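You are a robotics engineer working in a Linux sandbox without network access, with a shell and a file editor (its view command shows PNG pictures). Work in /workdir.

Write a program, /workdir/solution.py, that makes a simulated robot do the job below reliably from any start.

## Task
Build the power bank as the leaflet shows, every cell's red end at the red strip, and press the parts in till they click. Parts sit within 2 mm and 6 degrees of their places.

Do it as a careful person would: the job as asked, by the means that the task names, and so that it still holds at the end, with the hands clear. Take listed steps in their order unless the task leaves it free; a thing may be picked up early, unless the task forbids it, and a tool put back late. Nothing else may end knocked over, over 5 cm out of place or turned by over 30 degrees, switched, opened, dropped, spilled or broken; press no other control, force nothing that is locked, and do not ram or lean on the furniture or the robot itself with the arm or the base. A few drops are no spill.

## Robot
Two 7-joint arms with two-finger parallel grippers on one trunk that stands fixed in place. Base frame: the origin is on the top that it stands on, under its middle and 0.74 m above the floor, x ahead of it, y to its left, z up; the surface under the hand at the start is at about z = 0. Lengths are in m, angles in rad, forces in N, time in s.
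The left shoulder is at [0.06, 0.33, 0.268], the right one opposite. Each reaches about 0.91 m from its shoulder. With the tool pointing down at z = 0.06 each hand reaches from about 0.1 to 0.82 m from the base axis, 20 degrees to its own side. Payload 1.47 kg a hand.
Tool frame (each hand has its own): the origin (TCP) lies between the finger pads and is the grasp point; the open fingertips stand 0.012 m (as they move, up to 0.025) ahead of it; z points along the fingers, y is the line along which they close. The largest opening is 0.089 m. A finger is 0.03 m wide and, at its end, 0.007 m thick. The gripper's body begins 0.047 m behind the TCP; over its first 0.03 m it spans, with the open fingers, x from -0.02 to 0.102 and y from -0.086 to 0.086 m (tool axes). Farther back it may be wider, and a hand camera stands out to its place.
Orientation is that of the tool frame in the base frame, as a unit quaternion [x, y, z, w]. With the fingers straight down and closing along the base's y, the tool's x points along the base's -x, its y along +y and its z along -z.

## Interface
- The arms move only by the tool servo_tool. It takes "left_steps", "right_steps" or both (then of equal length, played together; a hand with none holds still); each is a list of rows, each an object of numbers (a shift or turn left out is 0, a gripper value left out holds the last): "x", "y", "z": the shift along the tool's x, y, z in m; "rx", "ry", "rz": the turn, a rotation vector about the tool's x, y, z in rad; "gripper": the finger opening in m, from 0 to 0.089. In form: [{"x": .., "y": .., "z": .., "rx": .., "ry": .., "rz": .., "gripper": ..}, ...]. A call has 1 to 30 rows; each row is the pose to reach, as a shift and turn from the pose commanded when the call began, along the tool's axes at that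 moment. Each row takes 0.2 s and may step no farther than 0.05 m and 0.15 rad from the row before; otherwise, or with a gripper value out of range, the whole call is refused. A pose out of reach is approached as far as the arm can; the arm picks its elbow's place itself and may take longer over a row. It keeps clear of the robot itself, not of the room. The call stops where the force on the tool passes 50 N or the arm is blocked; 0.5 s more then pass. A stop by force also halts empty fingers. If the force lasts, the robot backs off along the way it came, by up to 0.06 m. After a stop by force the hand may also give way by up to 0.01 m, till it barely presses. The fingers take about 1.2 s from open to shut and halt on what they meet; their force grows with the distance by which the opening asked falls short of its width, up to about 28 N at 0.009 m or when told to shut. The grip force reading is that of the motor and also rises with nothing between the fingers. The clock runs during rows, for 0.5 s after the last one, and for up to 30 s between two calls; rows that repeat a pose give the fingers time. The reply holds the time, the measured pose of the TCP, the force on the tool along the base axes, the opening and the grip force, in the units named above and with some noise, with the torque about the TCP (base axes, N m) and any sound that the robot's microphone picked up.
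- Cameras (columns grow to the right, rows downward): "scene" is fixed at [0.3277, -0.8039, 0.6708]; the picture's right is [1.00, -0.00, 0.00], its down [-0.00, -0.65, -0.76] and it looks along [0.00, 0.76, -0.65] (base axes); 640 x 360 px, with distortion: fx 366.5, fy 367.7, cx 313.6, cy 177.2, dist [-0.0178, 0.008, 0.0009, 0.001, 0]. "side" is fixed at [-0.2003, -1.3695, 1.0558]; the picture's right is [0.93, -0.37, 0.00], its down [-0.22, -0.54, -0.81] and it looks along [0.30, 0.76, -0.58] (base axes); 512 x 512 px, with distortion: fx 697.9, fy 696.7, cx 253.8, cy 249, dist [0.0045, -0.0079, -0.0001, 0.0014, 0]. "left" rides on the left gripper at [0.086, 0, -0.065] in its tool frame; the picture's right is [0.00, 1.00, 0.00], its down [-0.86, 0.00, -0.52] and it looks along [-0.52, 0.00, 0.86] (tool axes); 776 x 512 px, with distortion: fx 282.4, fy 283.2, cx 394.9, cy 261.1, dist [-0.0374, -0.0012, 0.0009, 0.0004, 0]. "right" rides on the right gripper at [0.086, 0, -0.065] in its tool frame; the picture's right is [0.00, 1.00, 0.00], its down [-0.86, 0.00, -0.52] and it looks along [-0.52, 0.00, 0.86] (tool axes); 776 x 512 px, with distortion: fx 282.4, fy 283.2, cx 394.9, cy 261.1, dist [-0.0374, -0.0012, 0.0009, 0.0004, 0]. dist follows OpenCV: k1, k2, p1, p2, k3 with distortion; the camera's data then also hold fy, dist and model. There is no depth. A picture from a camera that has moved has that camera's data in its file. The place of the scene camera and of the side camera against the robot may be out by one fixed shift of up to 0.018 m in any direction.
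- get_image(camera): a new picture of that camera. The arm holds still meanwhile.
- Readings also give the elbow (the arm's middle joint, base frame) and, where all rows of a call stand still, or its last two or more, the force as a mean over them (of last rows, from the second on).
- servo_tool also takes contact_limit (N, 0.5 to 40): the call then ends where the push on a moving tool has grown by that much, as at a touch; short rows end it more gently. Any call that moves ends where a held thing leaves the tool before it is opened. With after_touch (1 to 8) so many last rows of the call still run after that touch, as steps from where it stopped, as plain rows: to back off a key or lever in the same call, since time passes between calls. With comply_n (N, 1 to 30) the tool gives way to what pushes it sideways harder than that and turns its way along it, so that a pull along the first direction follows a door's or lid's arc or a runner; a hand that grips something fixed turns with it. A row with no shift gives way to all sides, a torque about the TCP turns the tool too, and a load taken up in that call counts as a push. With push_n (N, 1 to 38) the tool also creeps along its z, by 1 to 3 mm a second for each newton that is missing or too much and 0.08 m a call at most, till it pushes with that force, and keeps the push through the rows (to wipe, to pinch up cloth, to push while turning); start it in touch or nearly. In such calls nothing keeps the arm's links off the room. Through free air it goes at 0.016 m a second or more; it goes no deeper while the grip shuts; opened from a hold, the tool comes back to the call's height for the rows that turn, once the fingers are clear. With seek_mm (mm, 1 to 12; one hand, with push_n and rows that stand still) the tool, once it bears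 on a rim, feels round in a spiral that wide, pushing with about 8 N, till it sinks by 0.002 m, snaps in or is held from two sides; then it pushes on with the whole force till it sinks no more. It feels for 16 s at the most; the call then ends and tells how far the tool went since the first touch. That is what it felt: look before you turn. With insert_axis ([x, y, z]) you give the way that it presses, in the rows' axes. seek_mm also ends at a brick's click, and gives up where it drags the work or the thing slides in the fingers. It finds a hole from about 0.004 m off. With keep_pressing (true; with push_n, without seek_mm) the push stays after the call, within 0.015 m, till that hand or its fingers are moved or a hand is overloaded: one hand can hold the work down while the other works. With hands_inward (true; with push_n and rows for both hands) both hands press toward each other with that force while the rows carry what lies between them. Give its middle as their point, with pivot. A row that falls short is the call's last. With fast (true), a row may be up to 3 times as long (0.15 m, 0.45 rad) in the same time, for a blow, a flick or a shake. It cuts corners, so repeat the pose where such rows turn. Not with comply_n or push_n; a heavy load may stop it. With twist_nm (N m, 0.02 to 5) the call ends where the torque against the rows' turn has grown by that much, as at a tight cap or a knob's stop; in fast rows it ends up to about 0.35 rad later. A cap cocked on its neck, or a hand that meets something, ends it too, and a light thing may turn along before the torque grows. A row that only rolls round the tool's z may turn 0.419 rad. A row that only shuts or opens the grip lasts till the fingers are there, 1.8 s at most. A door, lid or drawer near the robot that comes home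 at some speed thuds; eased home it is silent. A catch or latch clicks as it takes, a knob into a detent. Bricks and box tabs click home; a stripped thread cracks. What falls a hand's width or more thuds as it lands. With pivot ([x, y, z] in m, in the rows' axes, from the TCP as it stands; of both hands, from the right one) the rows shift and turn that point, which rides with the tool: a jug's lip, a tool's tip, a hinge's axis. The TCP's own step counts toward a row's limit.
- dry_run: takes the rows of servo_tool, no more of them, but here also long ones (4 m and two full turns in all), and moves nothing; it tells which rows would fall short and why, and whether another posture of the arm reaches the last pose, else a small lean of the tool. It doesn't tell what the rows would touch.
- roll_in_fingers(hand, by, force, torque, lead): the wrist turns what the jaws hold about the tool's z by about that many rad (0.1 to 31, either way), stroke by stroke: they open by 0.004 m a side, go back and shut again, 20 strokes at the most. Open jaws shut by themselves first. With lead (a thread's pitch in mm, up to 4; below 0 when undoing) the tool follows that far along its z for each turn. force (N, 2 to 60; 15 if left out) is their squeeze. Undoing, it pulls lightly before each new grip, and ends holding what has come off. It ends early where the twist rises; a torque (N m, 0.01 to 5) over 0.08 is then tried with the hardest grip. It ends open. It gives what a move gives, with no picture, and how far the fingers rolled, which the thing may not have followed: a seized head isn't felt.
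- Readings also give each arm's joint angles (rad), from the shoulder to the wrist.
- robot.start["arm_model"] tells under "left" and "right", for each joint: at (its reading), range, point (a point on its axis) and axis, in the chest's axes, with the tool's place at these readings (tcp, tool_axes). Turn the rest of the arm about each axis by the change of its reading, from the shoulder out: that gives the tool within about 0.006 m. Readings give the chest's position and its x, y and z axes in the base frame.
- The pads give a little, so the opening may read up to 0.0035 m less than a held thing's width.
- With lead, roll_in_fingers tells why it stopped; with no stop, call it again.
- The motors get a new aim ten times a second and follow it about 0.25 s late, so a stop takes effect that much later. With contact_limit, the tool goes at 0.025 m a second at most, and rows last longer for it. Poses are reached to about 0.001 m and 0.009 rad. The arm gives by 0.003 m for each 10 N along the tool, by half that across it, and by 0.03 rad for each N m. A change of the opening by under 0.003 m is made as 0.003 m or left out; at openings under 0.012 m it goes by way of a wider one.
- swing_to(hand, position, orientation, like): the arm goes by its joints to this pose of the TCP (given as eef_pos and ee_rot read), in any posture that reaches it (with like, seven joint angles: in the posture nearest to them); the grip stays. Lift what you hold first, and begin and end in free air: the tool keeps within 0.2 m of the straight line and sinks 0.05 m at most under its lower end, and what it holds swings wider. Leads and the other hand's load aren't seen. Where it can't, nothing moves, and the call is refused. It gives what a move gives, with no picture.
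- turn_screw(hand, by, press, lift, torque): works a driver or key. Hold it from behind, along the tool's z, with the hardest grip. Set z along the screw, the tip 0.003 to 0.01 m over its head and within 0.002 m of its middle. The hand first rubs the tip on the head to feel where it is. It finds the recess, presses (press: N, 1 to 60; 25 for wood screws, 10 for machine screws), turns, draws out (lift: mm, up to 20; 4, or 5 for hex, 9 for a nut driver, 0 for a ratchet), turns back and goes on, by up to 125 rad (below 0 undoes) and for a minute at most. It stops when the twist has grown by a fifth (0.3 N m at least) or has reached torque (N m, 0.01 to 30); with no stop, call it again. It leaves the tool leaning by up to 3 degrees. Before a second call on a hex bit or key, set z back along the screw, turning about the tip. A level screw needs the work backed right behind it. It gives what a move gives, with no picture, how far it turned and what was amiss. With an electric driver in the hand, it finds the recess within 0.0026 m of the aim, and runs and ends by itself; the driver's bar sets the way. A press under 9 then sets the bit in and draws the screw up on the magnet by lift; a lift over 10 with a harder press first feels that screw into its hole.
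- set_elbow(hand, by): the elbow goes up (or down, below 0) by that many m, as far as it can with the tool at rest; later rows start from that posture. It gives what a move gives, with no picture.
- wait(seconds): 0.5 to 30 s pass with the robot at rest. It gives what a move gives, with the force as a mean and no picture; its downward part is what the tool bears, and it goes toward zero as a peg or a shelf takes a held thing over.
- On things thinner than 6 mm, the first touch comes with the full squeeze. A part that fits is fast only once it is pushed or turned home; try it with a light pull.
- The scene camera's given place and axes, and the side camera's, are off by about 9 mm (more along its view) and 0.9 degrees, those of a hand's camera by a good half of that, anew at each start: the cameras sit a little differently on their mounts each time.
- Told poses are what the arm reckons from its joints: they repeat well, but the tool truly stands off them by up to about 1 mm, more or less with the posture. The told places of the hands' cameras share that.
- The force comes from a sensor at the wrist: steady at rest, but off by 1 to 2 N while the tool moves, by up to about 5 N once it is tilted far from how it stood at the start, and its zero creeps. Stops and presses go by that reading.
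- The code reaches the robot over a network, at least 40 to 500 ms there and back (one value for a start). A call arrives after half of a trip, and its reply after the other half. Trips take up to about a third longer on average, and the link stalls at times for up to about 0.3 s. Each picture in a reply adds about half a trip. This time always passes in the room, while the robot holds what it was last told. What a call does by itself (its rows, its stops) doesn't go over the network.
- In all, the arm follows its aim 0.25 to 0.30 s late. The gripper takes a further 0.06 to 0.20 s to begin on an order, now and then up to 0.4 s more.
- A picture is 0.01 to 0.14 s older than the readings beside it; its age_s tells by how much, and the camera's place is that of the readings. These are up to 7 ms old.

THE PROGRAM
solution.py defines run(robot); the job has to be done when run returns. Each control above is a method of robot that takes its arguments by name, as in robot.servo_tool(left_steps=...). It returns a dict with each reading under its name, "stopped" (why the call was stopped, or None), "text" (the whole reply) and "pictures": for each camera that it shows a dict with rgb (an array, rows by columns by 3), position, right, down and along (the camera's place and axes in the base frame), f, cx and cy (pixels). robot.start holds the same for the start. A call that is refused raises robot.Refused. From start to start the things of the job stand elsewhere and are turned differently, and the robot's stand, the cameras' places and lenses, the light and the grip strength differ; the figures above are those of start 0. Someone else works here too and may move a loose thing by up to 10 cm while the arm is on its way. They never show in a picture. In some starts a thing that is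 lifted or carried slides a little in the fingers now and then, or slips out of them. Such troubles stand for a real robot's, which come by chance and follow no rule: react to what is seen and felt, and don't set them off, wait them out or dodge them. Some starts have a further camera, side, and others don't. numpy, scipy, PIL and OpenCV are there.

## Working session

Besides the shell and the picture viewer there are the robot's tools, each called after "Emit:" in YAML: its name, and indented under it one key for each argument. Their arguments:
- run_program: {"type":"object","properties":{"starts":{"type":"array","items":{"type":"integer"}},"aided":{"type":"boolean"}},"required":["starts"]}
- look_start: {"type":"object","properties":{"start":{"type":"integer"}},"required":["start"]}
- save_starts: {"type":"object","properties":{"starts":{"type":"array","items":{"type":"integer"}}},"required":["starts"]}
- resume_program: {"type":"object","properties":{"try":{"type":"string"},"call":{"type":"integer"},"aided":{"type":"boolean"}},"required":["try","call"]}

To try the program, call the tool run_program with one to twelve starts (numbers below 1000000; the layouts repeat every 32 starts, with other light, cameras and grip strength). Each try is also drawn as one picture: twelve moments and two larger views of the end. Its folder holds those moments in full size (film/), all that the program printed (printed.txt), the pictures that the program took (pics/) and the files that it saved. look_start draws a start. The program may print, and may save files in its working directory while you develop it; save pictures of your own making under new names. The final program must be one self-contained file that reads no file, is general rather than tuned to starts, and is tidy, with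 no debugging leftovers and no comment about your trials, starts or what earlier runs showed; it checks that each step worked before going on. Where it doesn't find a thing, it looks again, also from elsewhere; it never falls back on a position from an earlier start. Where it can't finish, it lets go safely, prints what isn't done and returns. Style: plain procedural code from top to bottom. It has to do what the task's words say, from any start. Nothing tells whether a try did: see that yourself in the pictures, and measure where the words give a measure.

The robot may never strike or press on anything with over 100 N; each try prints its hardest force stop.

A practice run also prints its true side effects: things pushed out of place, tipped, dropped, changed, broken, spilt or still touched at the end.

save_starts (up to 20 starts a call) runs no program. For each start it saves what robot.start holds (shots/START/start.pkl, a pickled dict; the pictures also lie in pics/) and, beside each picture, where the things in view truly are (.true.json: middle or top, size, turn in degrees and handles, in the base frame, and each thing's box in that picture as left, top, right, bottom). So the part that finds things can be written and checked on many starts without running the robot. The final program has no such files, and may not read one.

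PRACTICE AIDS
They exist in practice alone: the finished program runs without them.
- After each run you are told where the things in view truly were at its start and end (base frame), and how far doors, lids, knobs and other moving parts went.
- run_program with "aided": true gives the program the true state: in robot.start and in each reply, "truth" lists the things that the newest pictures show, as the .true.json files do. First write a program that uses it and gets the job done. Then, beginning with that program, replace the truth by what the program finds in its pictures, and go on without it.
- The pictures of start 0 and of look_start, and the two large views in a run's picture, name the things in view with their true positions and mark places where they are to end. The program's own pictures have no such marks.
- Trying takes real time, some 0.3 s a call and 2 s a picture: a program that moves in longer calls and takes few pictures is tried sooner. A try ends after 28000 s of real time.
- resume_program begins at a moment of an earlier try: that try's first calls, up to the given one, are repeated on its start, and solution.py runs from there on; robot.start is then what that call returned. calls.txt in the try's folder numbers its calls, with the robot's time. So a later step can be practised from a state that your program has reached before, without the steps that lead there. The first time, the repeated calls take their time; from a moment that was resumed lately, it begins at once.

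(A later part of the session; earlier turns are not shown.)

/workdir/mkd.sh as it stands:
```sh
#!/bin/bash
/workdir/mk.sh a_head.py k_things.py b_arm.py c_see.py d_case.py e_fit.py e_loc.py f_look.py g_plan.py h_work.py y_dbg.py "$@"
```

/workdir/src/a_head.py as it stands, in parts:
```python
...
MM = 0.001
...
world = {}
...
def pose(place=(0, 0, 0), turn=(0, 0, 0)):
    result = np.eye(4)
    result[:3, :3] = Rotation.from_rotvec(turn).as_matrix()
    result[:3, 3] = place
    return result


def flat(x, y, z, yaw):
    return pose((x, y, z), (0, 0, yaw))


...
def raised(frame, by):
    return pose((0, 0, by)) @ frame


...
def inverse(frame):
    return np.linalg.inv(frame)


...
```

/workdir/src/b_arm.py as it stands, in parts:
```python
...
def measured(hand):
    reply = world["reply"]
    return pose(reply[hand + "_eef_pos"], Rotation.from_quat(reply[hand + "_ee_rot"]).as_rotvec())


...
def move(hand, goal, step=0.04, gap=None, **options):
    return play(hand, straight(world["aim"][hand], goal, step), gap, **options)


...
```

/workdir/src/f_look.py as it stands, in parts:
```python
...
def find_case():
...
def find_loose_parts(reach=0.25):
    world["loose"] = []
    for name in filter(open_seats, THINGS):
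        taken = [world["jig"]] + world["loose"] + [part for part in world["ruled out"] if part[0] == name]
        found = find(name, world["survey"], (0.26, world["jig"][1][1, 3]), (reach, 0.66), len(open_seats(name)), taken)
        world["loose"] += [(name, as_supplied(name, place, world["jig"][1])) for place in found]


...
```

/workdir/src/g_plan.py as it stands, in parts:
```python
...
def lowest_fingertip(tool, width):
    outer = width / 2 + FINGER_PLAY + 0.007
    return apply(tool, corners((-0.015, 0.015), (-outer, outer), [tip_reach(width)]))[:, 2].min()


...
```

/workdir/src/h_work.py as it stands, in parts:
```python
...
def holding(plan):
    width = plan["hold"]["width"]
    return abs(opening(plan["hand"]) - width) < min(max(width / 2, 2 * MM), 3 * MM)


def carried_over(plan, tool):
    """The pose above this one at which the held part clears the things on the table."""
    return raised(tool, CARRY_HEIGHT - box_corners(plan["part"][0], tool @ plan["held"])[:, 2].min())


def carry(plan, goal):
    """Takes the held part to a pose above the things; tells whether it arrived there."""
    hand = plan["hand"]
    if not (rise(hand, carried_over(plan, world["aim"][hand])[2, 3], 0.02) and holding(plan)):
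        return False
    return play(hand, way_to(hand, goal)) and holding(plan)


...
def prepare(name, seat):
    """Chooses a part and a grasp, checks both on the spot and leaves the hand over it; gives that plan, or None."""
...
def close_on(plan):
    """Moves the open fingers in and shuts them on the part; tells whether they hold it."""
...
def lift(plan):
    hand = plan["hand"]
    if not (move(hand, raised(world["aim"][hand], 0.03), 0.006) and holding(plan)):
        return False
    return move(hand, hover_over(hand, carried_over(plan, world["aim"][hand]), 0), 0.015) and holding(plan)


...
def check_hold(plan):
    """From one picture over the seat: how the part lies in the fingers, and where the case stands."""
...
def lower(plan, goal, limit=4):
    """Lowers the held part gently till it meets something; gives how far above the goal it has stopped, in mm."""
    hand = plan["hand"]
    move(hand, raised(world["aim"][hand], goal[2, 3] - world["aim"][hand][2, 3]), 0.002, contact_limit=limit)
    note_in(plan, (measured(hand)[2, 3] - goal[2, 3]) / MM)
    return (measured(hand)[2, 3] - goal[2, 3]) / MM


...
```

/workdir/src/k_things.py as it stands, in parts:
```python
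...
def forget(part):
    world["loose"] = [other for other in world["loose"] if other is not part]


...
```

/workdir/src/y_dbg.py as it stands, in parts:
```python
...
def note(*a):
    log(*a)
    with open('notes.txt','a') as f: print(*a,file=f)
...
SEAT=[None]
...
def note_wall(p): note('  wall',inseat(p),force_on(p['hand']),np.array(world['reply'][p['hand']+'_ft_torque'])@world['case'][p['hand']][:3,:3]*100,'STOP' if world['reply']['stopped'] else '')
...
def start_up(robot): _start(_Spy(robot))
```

```bash
cd /workdir && cat src/c_see.py src/d_case.py src/e_fit.py src/e_loc.py
```

```text
# ---------------------------------------------------------------- pictures

# Hue and its tolerance in degrees, least and most saturation, least and most brightness against the table.
PAINTS = {
    "red": (355, 13, 0.33, 2, 0.15, 9),
    "orange": (18, 14, 0.3, 2, 0.2, 9),
    "wood": (32, 12, 0.2, 0.62, 0.2, 9),
    "yellow": (51, 11, 0.35, 2, 0.3, 9),
    "green": (147, 25, 0.25, 2, 0.2, 9),
    "purple": (265, 25, 0.38, 2, 0.15, 9),
    "navy": (226, 11, 0.35, 2, 0.1, 0.65),
    "white": (0, 999, -1, 0.35, 0.5, 9),
    "grey": (0, 999, -1, 0.32, 0.18, 9),
    "dark": (0, 999, -1, 0.4, -1, 0.6),
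}


def share_of(paint, colours):
    """How much each pixel looks like the paint, from 0 to 1."""
    middle, tolerance, *limits = PAINTS[paint]
    hue, saturation, brightness = cv2.split(cv2.cvtColor(colours, cv2.COLOR_RGB2HSV))
    margins = [(tolerance - np.abs((hue - middle + 180) % 360 - 180)) / (0.6 * tolerance),
               (saturation - limits[0]) / 0.15, (limits[1] - saturation) / 0.15,
               (brightness - limits[2]) / 0.15, (limits[3] - brightness) / 0.15]
    return np.clip(np.min(margins, axis=0) + 0.5, 0, 1)


def take_view(hand):
    picture = world["robot"].get_image(camera=hand)["pictures"][hand]
    told = np.eye(4)
    told[:3] = np.column_stack([picture[key] for key in ("right", "down", "along", "position")])
    return {"hand": hand, "rgb": picture["rgb"], "told": told, "tool": measured(hand), "gap": opening(hand),
            "focal": np.array([picture["f"], picture["fy"]]), "centre": np.array([picture["cx"], picture["cy"]]),
            "dist": np.array(picture["dist"], float)}


def colours_of(view):
    return view["rgb"].astype(np.float32) / world["table colour"][view["hand"]]


def camera_of(view):
    mount = world["mount"][view["hand"]]
    return view["told"] @ pose(mount[:3], mount[3:])


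def project(view, points, camera=None):
    local = apply(inverse(camera_of(view) if camera is None else camera), points)
    x, y = (np.clip(local[..., k] / np.maximum(local[..., 2], 1e-4), -1.8, 1.8) for k in (0, 1))
    k1, k2, p1, p2, k3 = view["dist"]
    square = x * x + y * y
    gain = 1 + square * (k1 + square * (k2 + square * k3))
    bent = np.stack([x * gain + 2 * p1 * x * y + p2 * (square + 2 * x * x),
                     y * gain + 2 * p2 * x * y + p1 * (square + 2 * y * y)], -1)
    return bent * view["focal"] + view["centre"]


def sample(image, pixels):
    return cv2.remap(image, pixels.astype(np.float32), None, cv2.INTER_LINEAR)


def blot(mask, view, points):
    cv2.fillConvexPoly(mask, cv2.convexHull(np.round(project(view, points)).astype(np.int32)), 0)


def unhidden(view, margin=1.5 * MM):
    """1 where the picture shows the room, 0 where it shows the gripper."""
    mask = np.ones(view["rgb"].shape[:2], np.float32)
    inner, tip, wide = view["gap"] / 2 - margin, tip_reach(view["gap"]) + margin, 0.015 + margin
    for side in (-1, 1):
        outer = inner + 2 * margin
        finger = np.r_[corners((-wide, wide), (side * inner, side * (outer + 0.008)), [tip]),
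                       corners((-wide, wide), (side * inner, side * (outer + 0.014)), [tip - 0.04])]
        knuckle = corners((-wide, wide), (side * inner, side * (outer + 0.03)), (tip - 0.036, tip - 0.07))
        blot(mask, view, apply(view["tool"], finger))
        blot(mask, view, apply(view["tool"], knuckle))
    blot(mask, view, apply(view["tool"], corners([0.03], (-0.07, 0, 0.07), (-0.044 + margin, -0.07))))
    return mask


def grid(frame, half_size, step):
    xs, ys = (np.arange(-round(half / step), round(half / step) + 1) * step for half in half_size)
    return apply(frame, np.stack([*np.meshgrid(xs, ys), np.zeros((len(ys), len(xs)))], -1))


def table_colour(views):
    """The table is grey and fills most of the working area: that gives a camera's colour cast and brightness."""
    points = grid(flat(0.28, 0, 0, 0), (0.2, 0.5), 0.008)
    pixels = [sample(view["rgb"], project(view, points))[sample(unhidden(view, 0.008), project(view, points)) > 0.9]
              for view in views]
    logs = np.log(np.concatenate(pixels) + 1.0)
    logs = logs[logs.min(1) > np.log(45)]
    tint = logs - logs.mean(1, keepdims=True)
    cast = np.zeros(3)
    for tolerance in (0.25, 0.12, 0.06):
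        near = np.abs(tint - cast).max(1) < tolerance
        cast = np.median(tint[near], axis=0)
    return np.exp(cast + np.median(logs[near].mean(1))).astype(np.float32)


def paint_maps(views, points, paints):
    """The share of each paint at the points, as a mean over the views that counts near and steep ones most."""
    sums, total = np.zeros((len(paints), *points.shape[:2]), np.float32), 1e-3
    for view in views:
        pixels, offset = project(view, points), camera_of(view)[:3, 3] - points
        weight = sample(unhidden(view, 0.004), pixels) * (offset[..., 2] / (offset ** 2).sum(-1)) ** 2
        colours = sample(colours_of(view), pixels)
        sums += [weight * share_of(paint, colours) for paint in paints]
        total = total + weight
    return (sums / total).astype(np.float32)


def top_view_kernel(thing, paint, yaw, extent):
    """Weights that give the paint's mean share on the thing, turned by the yaw, less its share round it."""
    local = grid(flat(0, 0, 0, -yaw), (extent, extent), thing["grain"] * MM)[..., :2] / MM
    box = lambda half, centre: np.clip((half - np.abs(local - centre)) / thing["grain"] + 0.5, 0, 1).prod(-1)
    shape = np.zeros(local.shape[:2])
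    for patch_paint, half, centre in thing["top view"]:
        shape += box(half, centre) * ((patch_paint == paint) - shape)
    rest = box(np.add(thing["half size"], 8), 0) - shape
    thin = min(thing["half size"]) < 3
    return (shape / shape.sum() - (1.8 if thin else 1) * rest / rest.sum()).astype(np.float32)


def find(name, views, middle, half_size, count=1, taken=(), yaws=None):
    """Slides and turns the thing's top view over an area; gives its likeliest poses outside the things already taken."""
    thing = THINGS[name]
    step, extent = thing["grain"] * MM, (np.hypot(*thing["half size"]) + 12) * MM
    paints = sorted({patch[0] for patch in thing["top view"]} & set(PAINTS))
    points = grid(flat(*middle, 0, 0), np.add(half_size, extent), step)
    if yaws is None:
        yaws = np.linspace(0, 2 * np.pi, 8 * int(np.clip(0.5 * extent / step, 4, 15)), endpoint=False)
        yaws = yaws[:len(yaws) // 2] if "alike" in thing else yaws
    best, best_rest = np.full(points.shape[:2], -9.0), np.zeros((*points.shape[:2], 2))
    for height in thing["heights"]:
        maps = paint_maps(views, points + (0, 0, (height - thing.get("below", 0)) * MM), paints)
        for yaw in yaws:
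            score = np.mean([cv2.filter2D(shares, -1, top_view_kernel(thing, paint, yaw, extent), borderType=cv2.BORDER_CONSTANT)
                             for paint, shares in zip(paints, maps)], axis=0)
            best_rest[score > best] = height * MM, yaw
            best = np.maximum(best, score)
    best[(np.abs(points[..., :2] - middle) > half_size).any(-1)] = -9
    found, taken = [], list(taken)
    while len(found) < count:
        for other, place in taken:
            best[(np.abs(apply(inverse(place), points)[..., :2]) / MM < np.add(THINGS[other]["half size"], 6)).all(-1)] = -9
        at = np.unravel_index(best.argmax(), best.shape)
        if best[at] < thing["least score"]:
            break
        found.append(flat(*points[at][:2], *best_rest[at]))
        note_score(name, best[at], found[-1])
        taken = [(name, found[-1])]
    return found


# ---------------------------------------------------------------- the case

# Printed marks on the case's floor and the screws of its jig, in mm in the case's frame.
MARKS = ([("plus", x, 22, 14.3) for x in BAYS] + [("minus", x, -22, 14.3) for x in BAYS]
         + [("screw", x, y, 12.3) for x in (-60, 60) for y in (-51, 51)])
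MARK_PLACES = np.array([mark[1:] for mark in MARKS]) * MM


def sight_marks(view, case, reach, clear):
    """Looks for the marks near where this pose of the case has them; gives their numbers and pixels."""
    step = 0.4 * MM
    plane = raised(case, 0.015)
    points = grid(plane, (0.125, 0.08), step)
    pixels = project(view, points)
    logs, seen = np.log(sample(colours_of(view), pixels) + 0.06), sample(clear, pixels)
    x, y = np.abs(grid(np.eye(4), (5.6 * MM, 5.6 * MM), step)[..., :2] / MM).transpose(2, 0, 1)
    stroke = np.clip(np.minimum(4.1 - x, 1.1 - y) / 0.4 + 0.5, 0, 1)
    looks = {"plus": (logs[..., 0] - logs[..., 1], np.maximum(stroke, stroke.T)),
             "minus": (logs.mean(-1), stroke[6:-6]),
             "screw": (logs[..., 2], np.clip((3.5 - np.hypot(x, y)) / 0.4 + 0.5, 0, 1))}
    matches = {}
    for kind, (channel, shape) in looks.items():
        shape = cv2.GaussianBlur(shape.astype(np.float32), (0, 0), 1.0)
        match = np.nan_to_num(cv2.matchTemplate(channel, shape, cv2.TM_CCOEFF_NORMED))
        match = np.pad(match, [(size // 2, size // 2) for size in shape.shape])
        matches[kind] = np.clip(match, 0, 1) * (cv2.erode(seen, np.ones((21, 21))) > 0.9)
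    eye = apply(inverse(plane), camera_of(view)[:3, 3])
    rays = MARK_PLACES - [0, 0, 0.015] - eye
    expected = np.round((eye - rays * eye[2] / rays[:, 2:])[:, 1::-1] / step).astype(int) + np.array(seen.shape) // 2
    window = lambda image, at, half: image[at[0] - half:at[0] + half + 1, at[1] - half:at[1] + half + 1]
    peak = lambda image: np.array(np.unravel_index(image.argmax(), image.shape)) - image.shape[0] // 2
    votes = {kind: cv2.dilate(match ** 4, np.ones((7, 7))) + 0.1 * match ** 4 for kind, match in matches.items()}
    expected += peak(sum(window(votes[mark[0]], at, int(reach / step)) for mark, at in zip(MARKS, expected)))
    numbers, places = [], []
    for number, (mark, at) in enumerate(zip(MARKS, expected)):
        near = window(matches[mark[0]], at + peak(window(matches[mark[0]], at, 7)), 1)
        if near[1, 1] > 0.78 and near[1, 1] == near.max() and near.min() > 0:
            at = at + peak(window(matches[mark[0]], at, 7))
            fine = [0.5 * (a - c) / (a - 2 * b + c - 1e-9) for a, b, c in (near[1], near[:, 1])]
            numbers.append(number)
            places.append(points[at[0], at[1]] + plane[:3, :2] @ fine * step)
    return numbers, project(view, np.reshape(places, (-1, 3)))


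def fit_case(view, case, reach, clear=None):
    """The pose of the case as this one view has it, and the marks that agree with it."""
    clear = unhidden(view) if clear is None else clear
    numbers, pixels = sight_marks(view, case, reach, clear)
    moved = lambda change: case @ pose(change[:3], change[3:])
    misses = lambda change: project(view, apply(moved(change), MARK_PLACES[numbers])) - pixels
    doubt = np.array([2, 2, 0.12, 0.4, 0.4, 2.5]) * reach
    change = least_squares(lambda x: np.r_[misses(x).ravel() / 0.3, x / doubt], np.zeros(6), loss="soft_l1", x_scale=doubt).x
    good = np.linalg.norm(misses(change), axis=1) < 1.2
    return moved(change), np.array(numbers, int)[good], pixels[good]


def calibrate(hand, sightings, case):
    """Solves for the camera's true place on its mount and for the case; each view may be a little off besides."""
    def misses(x):
        places, result = apply(flat(x[6], x[7], 0, x[8]), MARK_PLACES), [x[:3] / 0.01, x[3:6] / 0.01]
        for (view, numbers, pixels), slack in zip(sightings, x[9:].reshape(-1, 6)):
            camera = view["told"] @ pose(x[:3] + slack[:3], x[3:6] + slack[3:])
            result += [(project(view, places[numbers], camera) - pixels).ravel() / 0.2, slack[:3] / 0.0004, slack[3:] / 0.001]
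        return np.concatenate(result)

    first = np.r_[world["mount"][hand], case[:2, 3], yaw_of(case), np.zeros(6 * len(sightings))]
    x = least_squares(misses, first, loss="soft_l1", x_scale=MM).x
    world["mount"][hand] = x[:6]
    return flat(x[6], x[7], 0, x[8])


# ---------------------------------------------------------------- fine places of the parts

def cell_edges(eye):
    """A cell's flanks as seen from the eye, its far end and the border of its red end."""
    toward = np.arctan2(eye[0], eye[2])
    spread = np.arccos(min(CELL_RADIUS / np.hypot(eye[0], eye[2]), 1))
    outward = lambda angle: np.array([np.sin(angle), 0, np.cos(angle)])
    edges = [("green", CELL_RADIUS * outward(toward + side * spread) + (0, y, 0), outward(toward + side * spread))
             for side in (-1, 1) for y in np.linspace(-29, 21, 14)]
    for angle in toward + np.linspace(-0.8, 0.8, 6):
        edges.append(("red", CELL_RADIUS * outward(angle) + (0, 24.1, 0), (0, -1, 0)))
        edges.append(("green", CELL_RADIUS * outward(angle) + (0, -32.5, 0), (0, -1, 0)))
    return edges


def rim_edges(name):
    edges = []
    for tint, half, centre in THINGS[name]["rims"]:
        for axis in (0, 1):
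            along = half[1 - axis] - min(1.5, 0.5 * half[1 - axis])
            for side in (-1, 1):
                for offset in np.linspace(-along, along, int(np.clip(along, 4, 14))):
                    point, normal = np.r_[centre, 0.0], np.zeros(3)
                    point[axis] += side * half[axis]
                    point[1 - axis] += offset
                    normal[axis] = side
                    edges.append((tint, point, normal))
    return edges


def contrast(colours, tints, pixels, normals):
    """How much more of its tint each edge point has a pixel inside than a pixel outside."""
    inside, outside = (sample(colours, pixels + side * normals) for side in (-1, 1))
    return ((inside - outside) * tints).sum(-1) / ((inside + outside).mean(-1) + 0.25)


def fit_edges(name, views, guess, frame, search, doubt, margin=1.5 * MM):
    """Moves the part from the guess till its edges lie on those in the views.

    search and doubt give, for shifts and turns about the frame's axes, how far to try and how far the guess
    may be off. Gives the pose and the share of the edge points in sight that agree with it.
    """
    moved = lambda change: frame @ pose(change[:3], change[3:6]) @ inverse(frame) @ guess
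    seen = []
    for view in views:
        eye = apply(inverse(guess), camera_of(view)[:3, 3]) / MM
        tints, points, normals = zip(*(cell_edges(eye) if name == "cell" else rim_edges(name)))
        points, normals = np.array(points) * MM, np.array(normals, float)
        pixels, ahead = (project(view, apply(guess, points + shift * normals)) for shift in (0, MM))
        along = np.cross(normals, [0, 0, 1]) if name != "cell" else np.where(normals[:, 1:2] == 0, [0, 1, 0], np.cross(points, [0, 1, 0]) * 100)
        tangent = project(view, apply(guess, points + MM * along)) - pixels
        across = tangent[:, ::-1] * [1, -1] / np.linalg.norm(tangent, axis=1, keepdims=True)
        across *= np.sign((across * (ahead - pixels)).sum(1, keepdims=True))
        clear = sample(unhidden(view, margin), pixels[None])[0] > 0.99
        if clear.any():
            colours = cv2.GaussianBlur(colours_of(view), (0, 0), 0.6)
            seen.append((view, colours, np.array([TINTS[tint] for tint in tints])[clear], points[clear], across[clear]))
    if not seen:
        return guess, 0.0

    lever = max(THINGS[name]["half size"]) * MM
    steps = [0.8 * MM] * 3 + [0.8 * MM / lever] * 3
    ranges = [np.arange(-int(span / step), int(span / step) + 1) * step for span, step in zip(search, steps)]
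    changes = np.stack(np.meshgrid(*ranges), -1).reshape(-1, 6)
    turns = Rotation.from_rotvec(changes[:, 3:]).as_matrix()
    score = -0.02 * ((changes / np.maximum(doubt, search)) ** 2).sum(1)
    for view, colours, tints, points, across in seen:
        tried = apply(inverse(frame) @ guess, points) @ turns.transpose(0, 2, 1) + changes[:, None, :3]
        score += np.tanh(contrast(colours, tints, project(view, apply(frame, tried)), 1.3 * across) / 0.2).sum(1) / 3
    change = changes[score.argmax()]

    # Further unknowns: how far blur moves all edges outward, and a shift of each view but the last,
    # as the arm's own errors change with its pose.
    offsets = np.arange(-3, 3.01, 0.25)
    unknowns = np.r_[change, np.zeros(1 + 3 * len(seen))]
    scale = np.r_[doubt, 1.0, np.full(3 * len(seen) - 3, 0.15 * MM), np.full(3, 1e-6)]
    edge_pixels = lambda x: [project(view, apply(moved(x), points) + slack)
                             for (view, _, _, points, _), slack in zip(seen, x[7:].reshape(-1, 3))]
    for _ in range(2):
        targets = []
        for pixels, (_, colours, tints, _, across) in zip(edge_pixels(unknowns), seen):
            profile = contrast(colours, tints, pixels + offsets[:, None, None] * across, across)
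            strength = profile.max(0)
            crest = np.maximum(profile - 0.7 * strength, 0) + 1e-9
            sharp = (strength > 0.04) & (np.abs(offsets[profile.argmax(0)]) < 3)
            targets.append(((pixels * across).sum(1) + offsets @ crest / crest.sum(0), sharp))
        misses = lambda x: np.concatenate([((pixels * sight[4]).sum(1) + x[6] - target)[sharp]
                                           for pixels, sight, (target, sharp) in zip(edge_pixels(x), seen, targets)])
        unknowns = least_squares(lambda x: np.r_[misses(x) / 1.2, x / scale], unknowns, loss="soft_l1", x_scale=scale).x
    note_fit(name, seen, targets, moved(unknowns))
    return moved(unknowns), (np.abs(misses(unknowns)) < 1.3).sum() / sum(len(sharp) for _, sharp in targets)


def fit_resting(name, views, guess, heights):
    half_size, loosely = THINGS[name]["half size"], name in ("cell", "cover")
    tilt, lengthwise = 0.015 if loosely else 0.003, (16 if half_size[0] > 80 else 6) * MM
    search = [lengthwise, 6 * MM, 0, 0, 0, 3 / max(half_size)]
    doubt = np.array([lengthwise, 6 * MM, (3 if loosely else 1.5) * MM, tilt, 1e-4 if name == "cell" else tilt, 0.2])
    guesses = [flat(*guess[:2, 3], height * MM, yaw_of(guess)) for height in heights]
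    place, support = max((fit_edges(name, views, guess, guess, search, doubt) for guess in guesses), key=lambda fit: fit[1])
    return flat(*place[:3, 3], yaw_of(place)), support


# ---------------------------------------------------------------- parts that lie any way up

FACES = [(axis, side) for axis in range(3) for side in (-1, 1)]


def spread(half, most):
    count = int(np.clip(half / 2.5, 1, most))
    return ((np.arange(count) + 0.5) / count * 2 - 1) * half


def painted_points(name):
    """Points on the part's faces: their places, normals and paints."""
    boxes, found = THINGS[name]["body"], []
    for number, (paint, half, centre) in enumerate(boxes):
        for axis, side in () if not paint else FACES if half[2] else FACES[-1:]:
            offsets = [[side * size] if k == axis else spread(size, 5) for k, size in enumerate(half)]
            for point in corners(*offsets) + centre:
                inside = lambda others, slack: any((np.abs(point - middle) < np.add(size, slack)).all() for _, size, middle in others)
                if not (inside(boxes[number + 1:], 0.05) or inside(boxes[:1], -0.15)):
                    found.append((point * MM, np.eye(3)[axis] * side, paint))
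    return map(np.array, zip(*found))


def outline_points(name):
    """Points on the part's edges, and the normals of the two faces that meet there."""
    _, half, centre = THINGS[name]["body"][0]
    found = []
    for first, second in itertools.combinations(FACES, 2):
        if first[0] != second[0]:
            normals = [np.eye(3)[axis] * side for axis, side in (first, second)]
            along = 3 - first[0] - second[0]
            found += [((centre + sum(normals) * half + np.eye(3)[along] * offset) * MM, *normals) for offset in spread(half[along], 9)]
    return map(np.array, zip(*found))


def likeness_of(name, views, width):
    """Gives a function that rates poses of the part by the paints on its faces and the contrast across its outline.

    With a width of 1 mm for that outline any clear contrast counts alike; with less, the strongest counts most.
    """
    points, normals, paints = painted_points(name)
    rim, first, second = outline_points(name)
    kinds, shift = list(dict.fromkeys(paints)), (first + second) * width * MM
    layers = []
    for view in views:
        colours = cv2.GaussianBlur(colours_of(view), (0, 0), 0.8 * width)
        shares = [np.abs(kind.startswith("not ") - share_of(kind.replace("not ", ""), colours)).astype(np.float32) for kind in kinds]
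        layers.append((np.log(colours + 0.1), unhidden(view, 0.003), shares))

    def likeness(places):
        sums, weights = np.zeros((2, len(places), len(kinds) + 2))
        for view, (logs, clear, shares) in zip(views, layers):
            eye = ((camera_of(view)[:3, 3] - places[:, :3, 3])[:, None] @ places[:, :3, :3])[:, 0]
            turns = places[:, :3, :3]
            if name == "cell":
                spins = Rotation.from_rotvec(np.arctan2(eye[:, :1], eye[:, 2:]) * (0, 1, 0)).as_matrix()
                turns, eye = turns @ spins, (eye[:, None] @ spins)[:, 0]
            seen = lambda local: project(view, local @ turns.transpose(0, 2, 1) + places[:, None, :3, 3])
            for k, kind in enumerate(kinds):
                pixels = seen(points[paints == kind])
                facing = eye @ normals[paints == kind].T / np.linalg.norm(eye, axis=1, keepdims=True)
                weight = np.maximum(facing - 0.15, 0) * sample(clear, pixels)
                sums[:, k] += (weight * sample(shares[k], pixels)).sum(1)
                weights[:, k] += weight.sum(1)
            inner, outer = seen(rim - shift), seen(rim + shift)
            weight = ((eye @ first.T - (rim * first).sum(1)) * (eye @ second.T - (rim * second).sum(1)) < 0) * sample(clear, outer)
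            step = ((sample(logs, inner) - sample(logs, outer)) ** 2).sum(-1)
            sums[:, -2] += (weight * (step / (step + 0.02) if width == 1 else np.tanh(np.sqrt(step) / 0.6))).sum(1)
            sums[:, -1] += (weight * (sample(shares[0], inner) - sample(shares[0], outer))).sum(1)
            weights[:, -2:] += weight.sum(1, keepdims=True)
        weights[:, -2:] = np.maximum(weights[:, -2:], 0.8 * len(rim))
        means = (sums + 0.15) / (weights + 0.5)
        return 0.25 * means[:, :-2].mean(1) + 0.1 * means[:, 0] + 0.45 * means[:, -2] + 0.2 * means[:, -1]

    return likeness


def intrusion(name, places, things):
    """The share of the part that these poses put into the table or into one of the things."""
    _, half, centre = THINGS[name]["body"][0]
    inner = np.maximum(np.subtract(half, 2.5), 0)
    core = (corners(*[np.linspace(-size, size, 1 + int(size > 0) + 3 * int(size > 20)) for size in inner]) + centre) * MM
    core = core @ places[:, :3, :3].transpose(0, 2, 1) + places[:, None, :3, 3]
    within = (core[..., 2] < 0) | ~on_bench(core, 0.012)
    for other, place in things:
        _, half, centre = THINGS[other]["body"][0]
        within |= (np.abs(apply(inverse(place), core) / MM - centre) < np.add(half, 1)).all(-1)
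    return within.mean(1)


def first_guesses(name, views, near, half, paint, count, random):
    """Poses that put this paint of the part where the views show such paint next to an edge."""
    points, _, paints = painted_points(name)
    spots = np.concatenate([grid(flat(*near[:2, 3], height * MM, 0), (half, half), 2.5 * MM) for height in range(3, 46, 6)])
    evidence, total = 0, 0.5
    for view in views:
        colours = cv2.GaussianBlur(colours_of(view), (0, 0), 0.8)
        step = cv2.morphologyEx(np.log(colours + 0.1), cv2.MORPH_GRADIENT, np.ones((5, 5))).max(-1)
        pixels, clear = project(view, spots), unhidden(view, 0.003)
        evidence += sample((share_of(paint, colours) * step / (step + 0.15) * clear).astype(np.float32), pixels)
        total += sample(clear, pixels)
    spots, odds = spots.reshape(-1, 3), (evidence / total).ravel().astype(float) ** 6 + 1e-12
    odds *= on_bench(spots, 0.02) + 1e-9
    for other, place in known_things():
        _, size, centre = THINGS[other]["body"][0]
        odds[(np.abs(apply(inverse(place), spots) / MM - centre) < np.add(size, 5)).all(-1)] *= 1e-3
    odds /= 1 + (np.linalg.norm(spots[:, :2] - near[:2, 3], axis=1) / 0.06) ** 2
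    upward = np.array(THINGS[name]["body"][0][1])[[2, 2, 1, 1, 0, 0]]
    rests = np.array([(0, 0, 0), (2, 0, 0), (1, 0, 0), (-1, 0, 0), (0, 1, 0), (0, -1, 0)]) * np.pi / 2
    likely = (upward < 15) / upward * [2, 1, 1, 1, 1, 1]
    yaws = yaw_of(near) + random.normal(size=(count, 1)) * random.choice([0.25, 2], (count, 1))
    turns = (Rotation.from_rotvec(random.normal(size=(count, 3)) * 0.1) * Rotation.from_rotvec(yaws * (0, 0, 1))
             * Rotation.from_rotvec(random.choice(rests, count, p=likely / likely.sum())))
    return many_poses(random.choice(spots, count, p=odds / odds.sum()) - turns.apply(random.choice(points[paints == paint], count)), turns)


def many_poses(places, turns):
    poses = np.tile(np.eye(4), (len(places), 1, 1))
    poses[:, :3, :3], poses[:, :3, 3] = turns.as_matrix(), places
    return poses


def improve(name, places, likeness, stages, random):
    """Lets the best poses try random changes, stage by stage fewer poses and smaller changes."""
    _, size, centre = THINGS[name]["body"][0]
    levers = np.sqrt(np.sum(np.square(size)) - np.square(size))
    things = known_things()
    askew = lambda some: np.minimum(np.arccos(np.abs(some[:, 2, :3]).max(1).clip(0, 1)), 0.3) * (name != "cell")
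    rate = lambda poses: np.concatenate([likeness(some) - 0.6 * intrusion(name, some, things) - 0.17 * askew(some)
                                         for some in np.array_split(poses, len(poses) // 300 + 1)])
    scores = rate(places)
    for keep, brood, rounds, step in stages:
        best = np.argsort(-scores)[:keep]
        places, scores = places[best], scores[best]
        for _ in range(rounds):
            change = random.standard_t(3, (keep * brood, 6)) * step * (random.random((keep * brood, 6)) < 0.5)
            turns = Rotation.from_rotvec(change[:, 3:] / levers)
            shifts = change[:, :3] * np.maximum(np.divide(size, 25), 1) + centre - turns.apply(centre)
            tried = np.repeat(places, brood, 0) @ many_poses(shifts * MM, turns)
            rated = rate(tried).reshape(keep, brood)
            better = rated.max(1) > scores
            places[better] = tried.reshape(keep, brood, 4, 4)[np.arange(keep), rated.argmax(1)][better]
            scores = np.maximum(scores, rated.max(1))
    return places[scores.argmax()], scores.max()


def locate(name, views, near, half):
    """Searches round a pose for a part that may lie any way up; gives its best pose and how good that is."""
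    random = np.random.default_rng(len(views))
    likeness, stages = likeness_of(name, views, 1), ((800, 2, 5, 3), (200, 4, 10, 2.5), (40, 12, 12, 1.5), (6, 50, 10, 0.7))
    place, score = max((improve(name, first_guesses(name, views, near, half, box[0], 8000, random), likeness, stages, random)
                        for box in (THINGS[name]["body"][0], THINGS[name]["body"][-1])), key=lambda found: found[1])
    place, _ = improve(name, np.array([place] * 8), likeness_of(name, views, 0.6), ((8, 40, 12, 0.7), (2, 100, 10, 0.3)), random)
    return place, score


def roughness(views, place, side):
    """How rough this side of a strip looks along its middle; 1 is between plain and set with contacts, or unseen."""
    face = place @ pose((0, side * 2 * MM, -8.5 * MM), (-side * np.pi / 2, 0, 0))
    points, found = grid(face, (0.075, 0.004), 0.5 * MM), [(0.3, 1.0)]
    for view in views:
        eye, pixels = apply(inverse(face), camera_of(view)[:3, 3]), project(view, points)
        clear = sample(unhidden(view, 0.006), pixels) > 0.99
        logs = np.log(sample(colours_of(view), pixels).mean(-1) + 0.1)
        if clear.mean() > 0.5:
            found.append((eye[2] / np.linalg.norm(eye), np.abs(logs - cv2.blur(logs, (15, 1)))[clear].mean() / 0.02))
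    return max(found)[1]


def way_round(name, place, views, before, turns=None):
    """Of the poses that look alike: an upright one, or else the one that is least turned from the pose before."""
    thing = THINGS[name]
    if name == "cell":
        return place @ pose(turn=(0, np.arctan2(place[2, 0], place[2, 2]), 0))
    middle = pose((0, 0, -thing["depth"] / 2 * MM))
    poses = [place @ middle @ turn @ inverse(middle) for turn in turns or ALIKE_TURNS[:thing.get("alike", 1)]]
    if "contacts" in thing:
        poses = sorted(poses, key=lambda other: roughness(views, other, thing["contacts"]))[2:]
    return min(poses, key=lambda other: (other[2, 2] < 0.8, np.linalg.norm(turn_of(inverse(before) @ other))))
```

```bash
cd /workdir && ls runs | tail -20 && cat mk.sh && cat > src/t_x.py <<'EOF'
class Cap(Exception): pass
_play=play
def play(*a,**k):
    if world['reply']['clock']>CAP[0]: raise Cap()
    return _play(*a,**k)
CAP=[470]
def work_in(plan,seated,goal,pitch,force,ay):
    hand,case=plan['hand'],world['case'][plan['hand']]
    tipping=lambda: world["reply"][hand + "_ft_torque"] @ case[:3, 1]
    start=seated@plan['held']@pose(turn=(0,pitch,0))@inverse(plan['held'])
    move(hand,raised(start,0.020),0.015);free=tipping()
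    above=lower(plan,goal,3);tr=['%.1f/%.2f'%(above,tipping()-free)]
    ph=np.arange(1,11)*np.pi/10
    for k,ax in enumerate((1.5,-1.5,2.5,-2.5,3.5,-3.5,0)):
        if above<1 and abs(tipping()-free)<0.17: return k,tr
        if ax==0 or not holding(plan): break
        mid=raised(start,world['aim'][hand][2,3]-start[2,3])
        play(hand,[pose(case[:3,:2]@(ax*np.sin(p),-ay*np.sin(4*p))*MM)@mid for p in ph],push_n=force)
        above=(measured(hand)[2,3]-goal[2,3])/MM;tr.append('%.1f/%.2f'%(above,tipping()-free))
        note_wall(plan)
    return -1,tr
def run(robot):
    start_up(robot);find_case();find_loose_parts()
    rng=np.random.default_rng(int(abs(world['case']['left'][0,3])*1e7)%100000)
    V=[(0,3.5,1.8),(0.025,3.5,1.8),(0.025,3.5,2.8)]
    try:
        name='red strip';seat=pose(np.array((-18.1,35.1,32))*MM);SEAT[0]=seat
        plan=prepare(name,seat)
        if not(plan and plan['direct']): return
        forget(plan['part']);hand=plan['hand'];hold=plan['hold']
        if not(close_on(plan) and lift(plan)): return
        for n in range(60):
            if n%3==0:
                if not (carry(plan, carried_over(plan, world["case"][hand] @ seat @ inverse(plan["held"]))) and check_hold(plan)): return
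                e=rng.uniform(-1,1,3)*(1.5,.9,.006)
            seated=world['case'][hand]@seat@flat(e[0]*MM,e[1]*MM,0,e[2])@inverse(plan['held'])
            goal = raised(seated, max(hold["rim"] * MM - lowest_fingertip(seated, hold["width"]), 0.5 * MM))
            t0=world['reply']['clock']
            k,tr=work_in(plan,seated,goal,*V[n%3])
            note('TRIAL',n%3,e*(1,1,85),'k',k,'t %.0f'%(world['reply']['clock']-t0),' '.join(tr))
            move(hand,raised(world['aim'][hand],seated[2,3]+.02-world['aim'][hand][2,3]),0.008)
            if not holding(plan): return
    except Cap: note('CAP')
EOF
./mkd.sh t_x.py && python3 undef.py
```

```text
032_start18
032_start19
032_start20
032_start21
032_start22
032_start24
032_start25
032_start26
032_start27
032_start28
032_start29
033_start15
033_start18
033_start24
034_start15
034_start18
034_start21
034_start24
034_start26
034_start29
#!/bin/bash
cd /workdir/src && cat "$@" > ../solution.py && python3 -m py_compile ../solution.py && wc -l ../solution.py
1717 ../solution.py
unused ['run']
```

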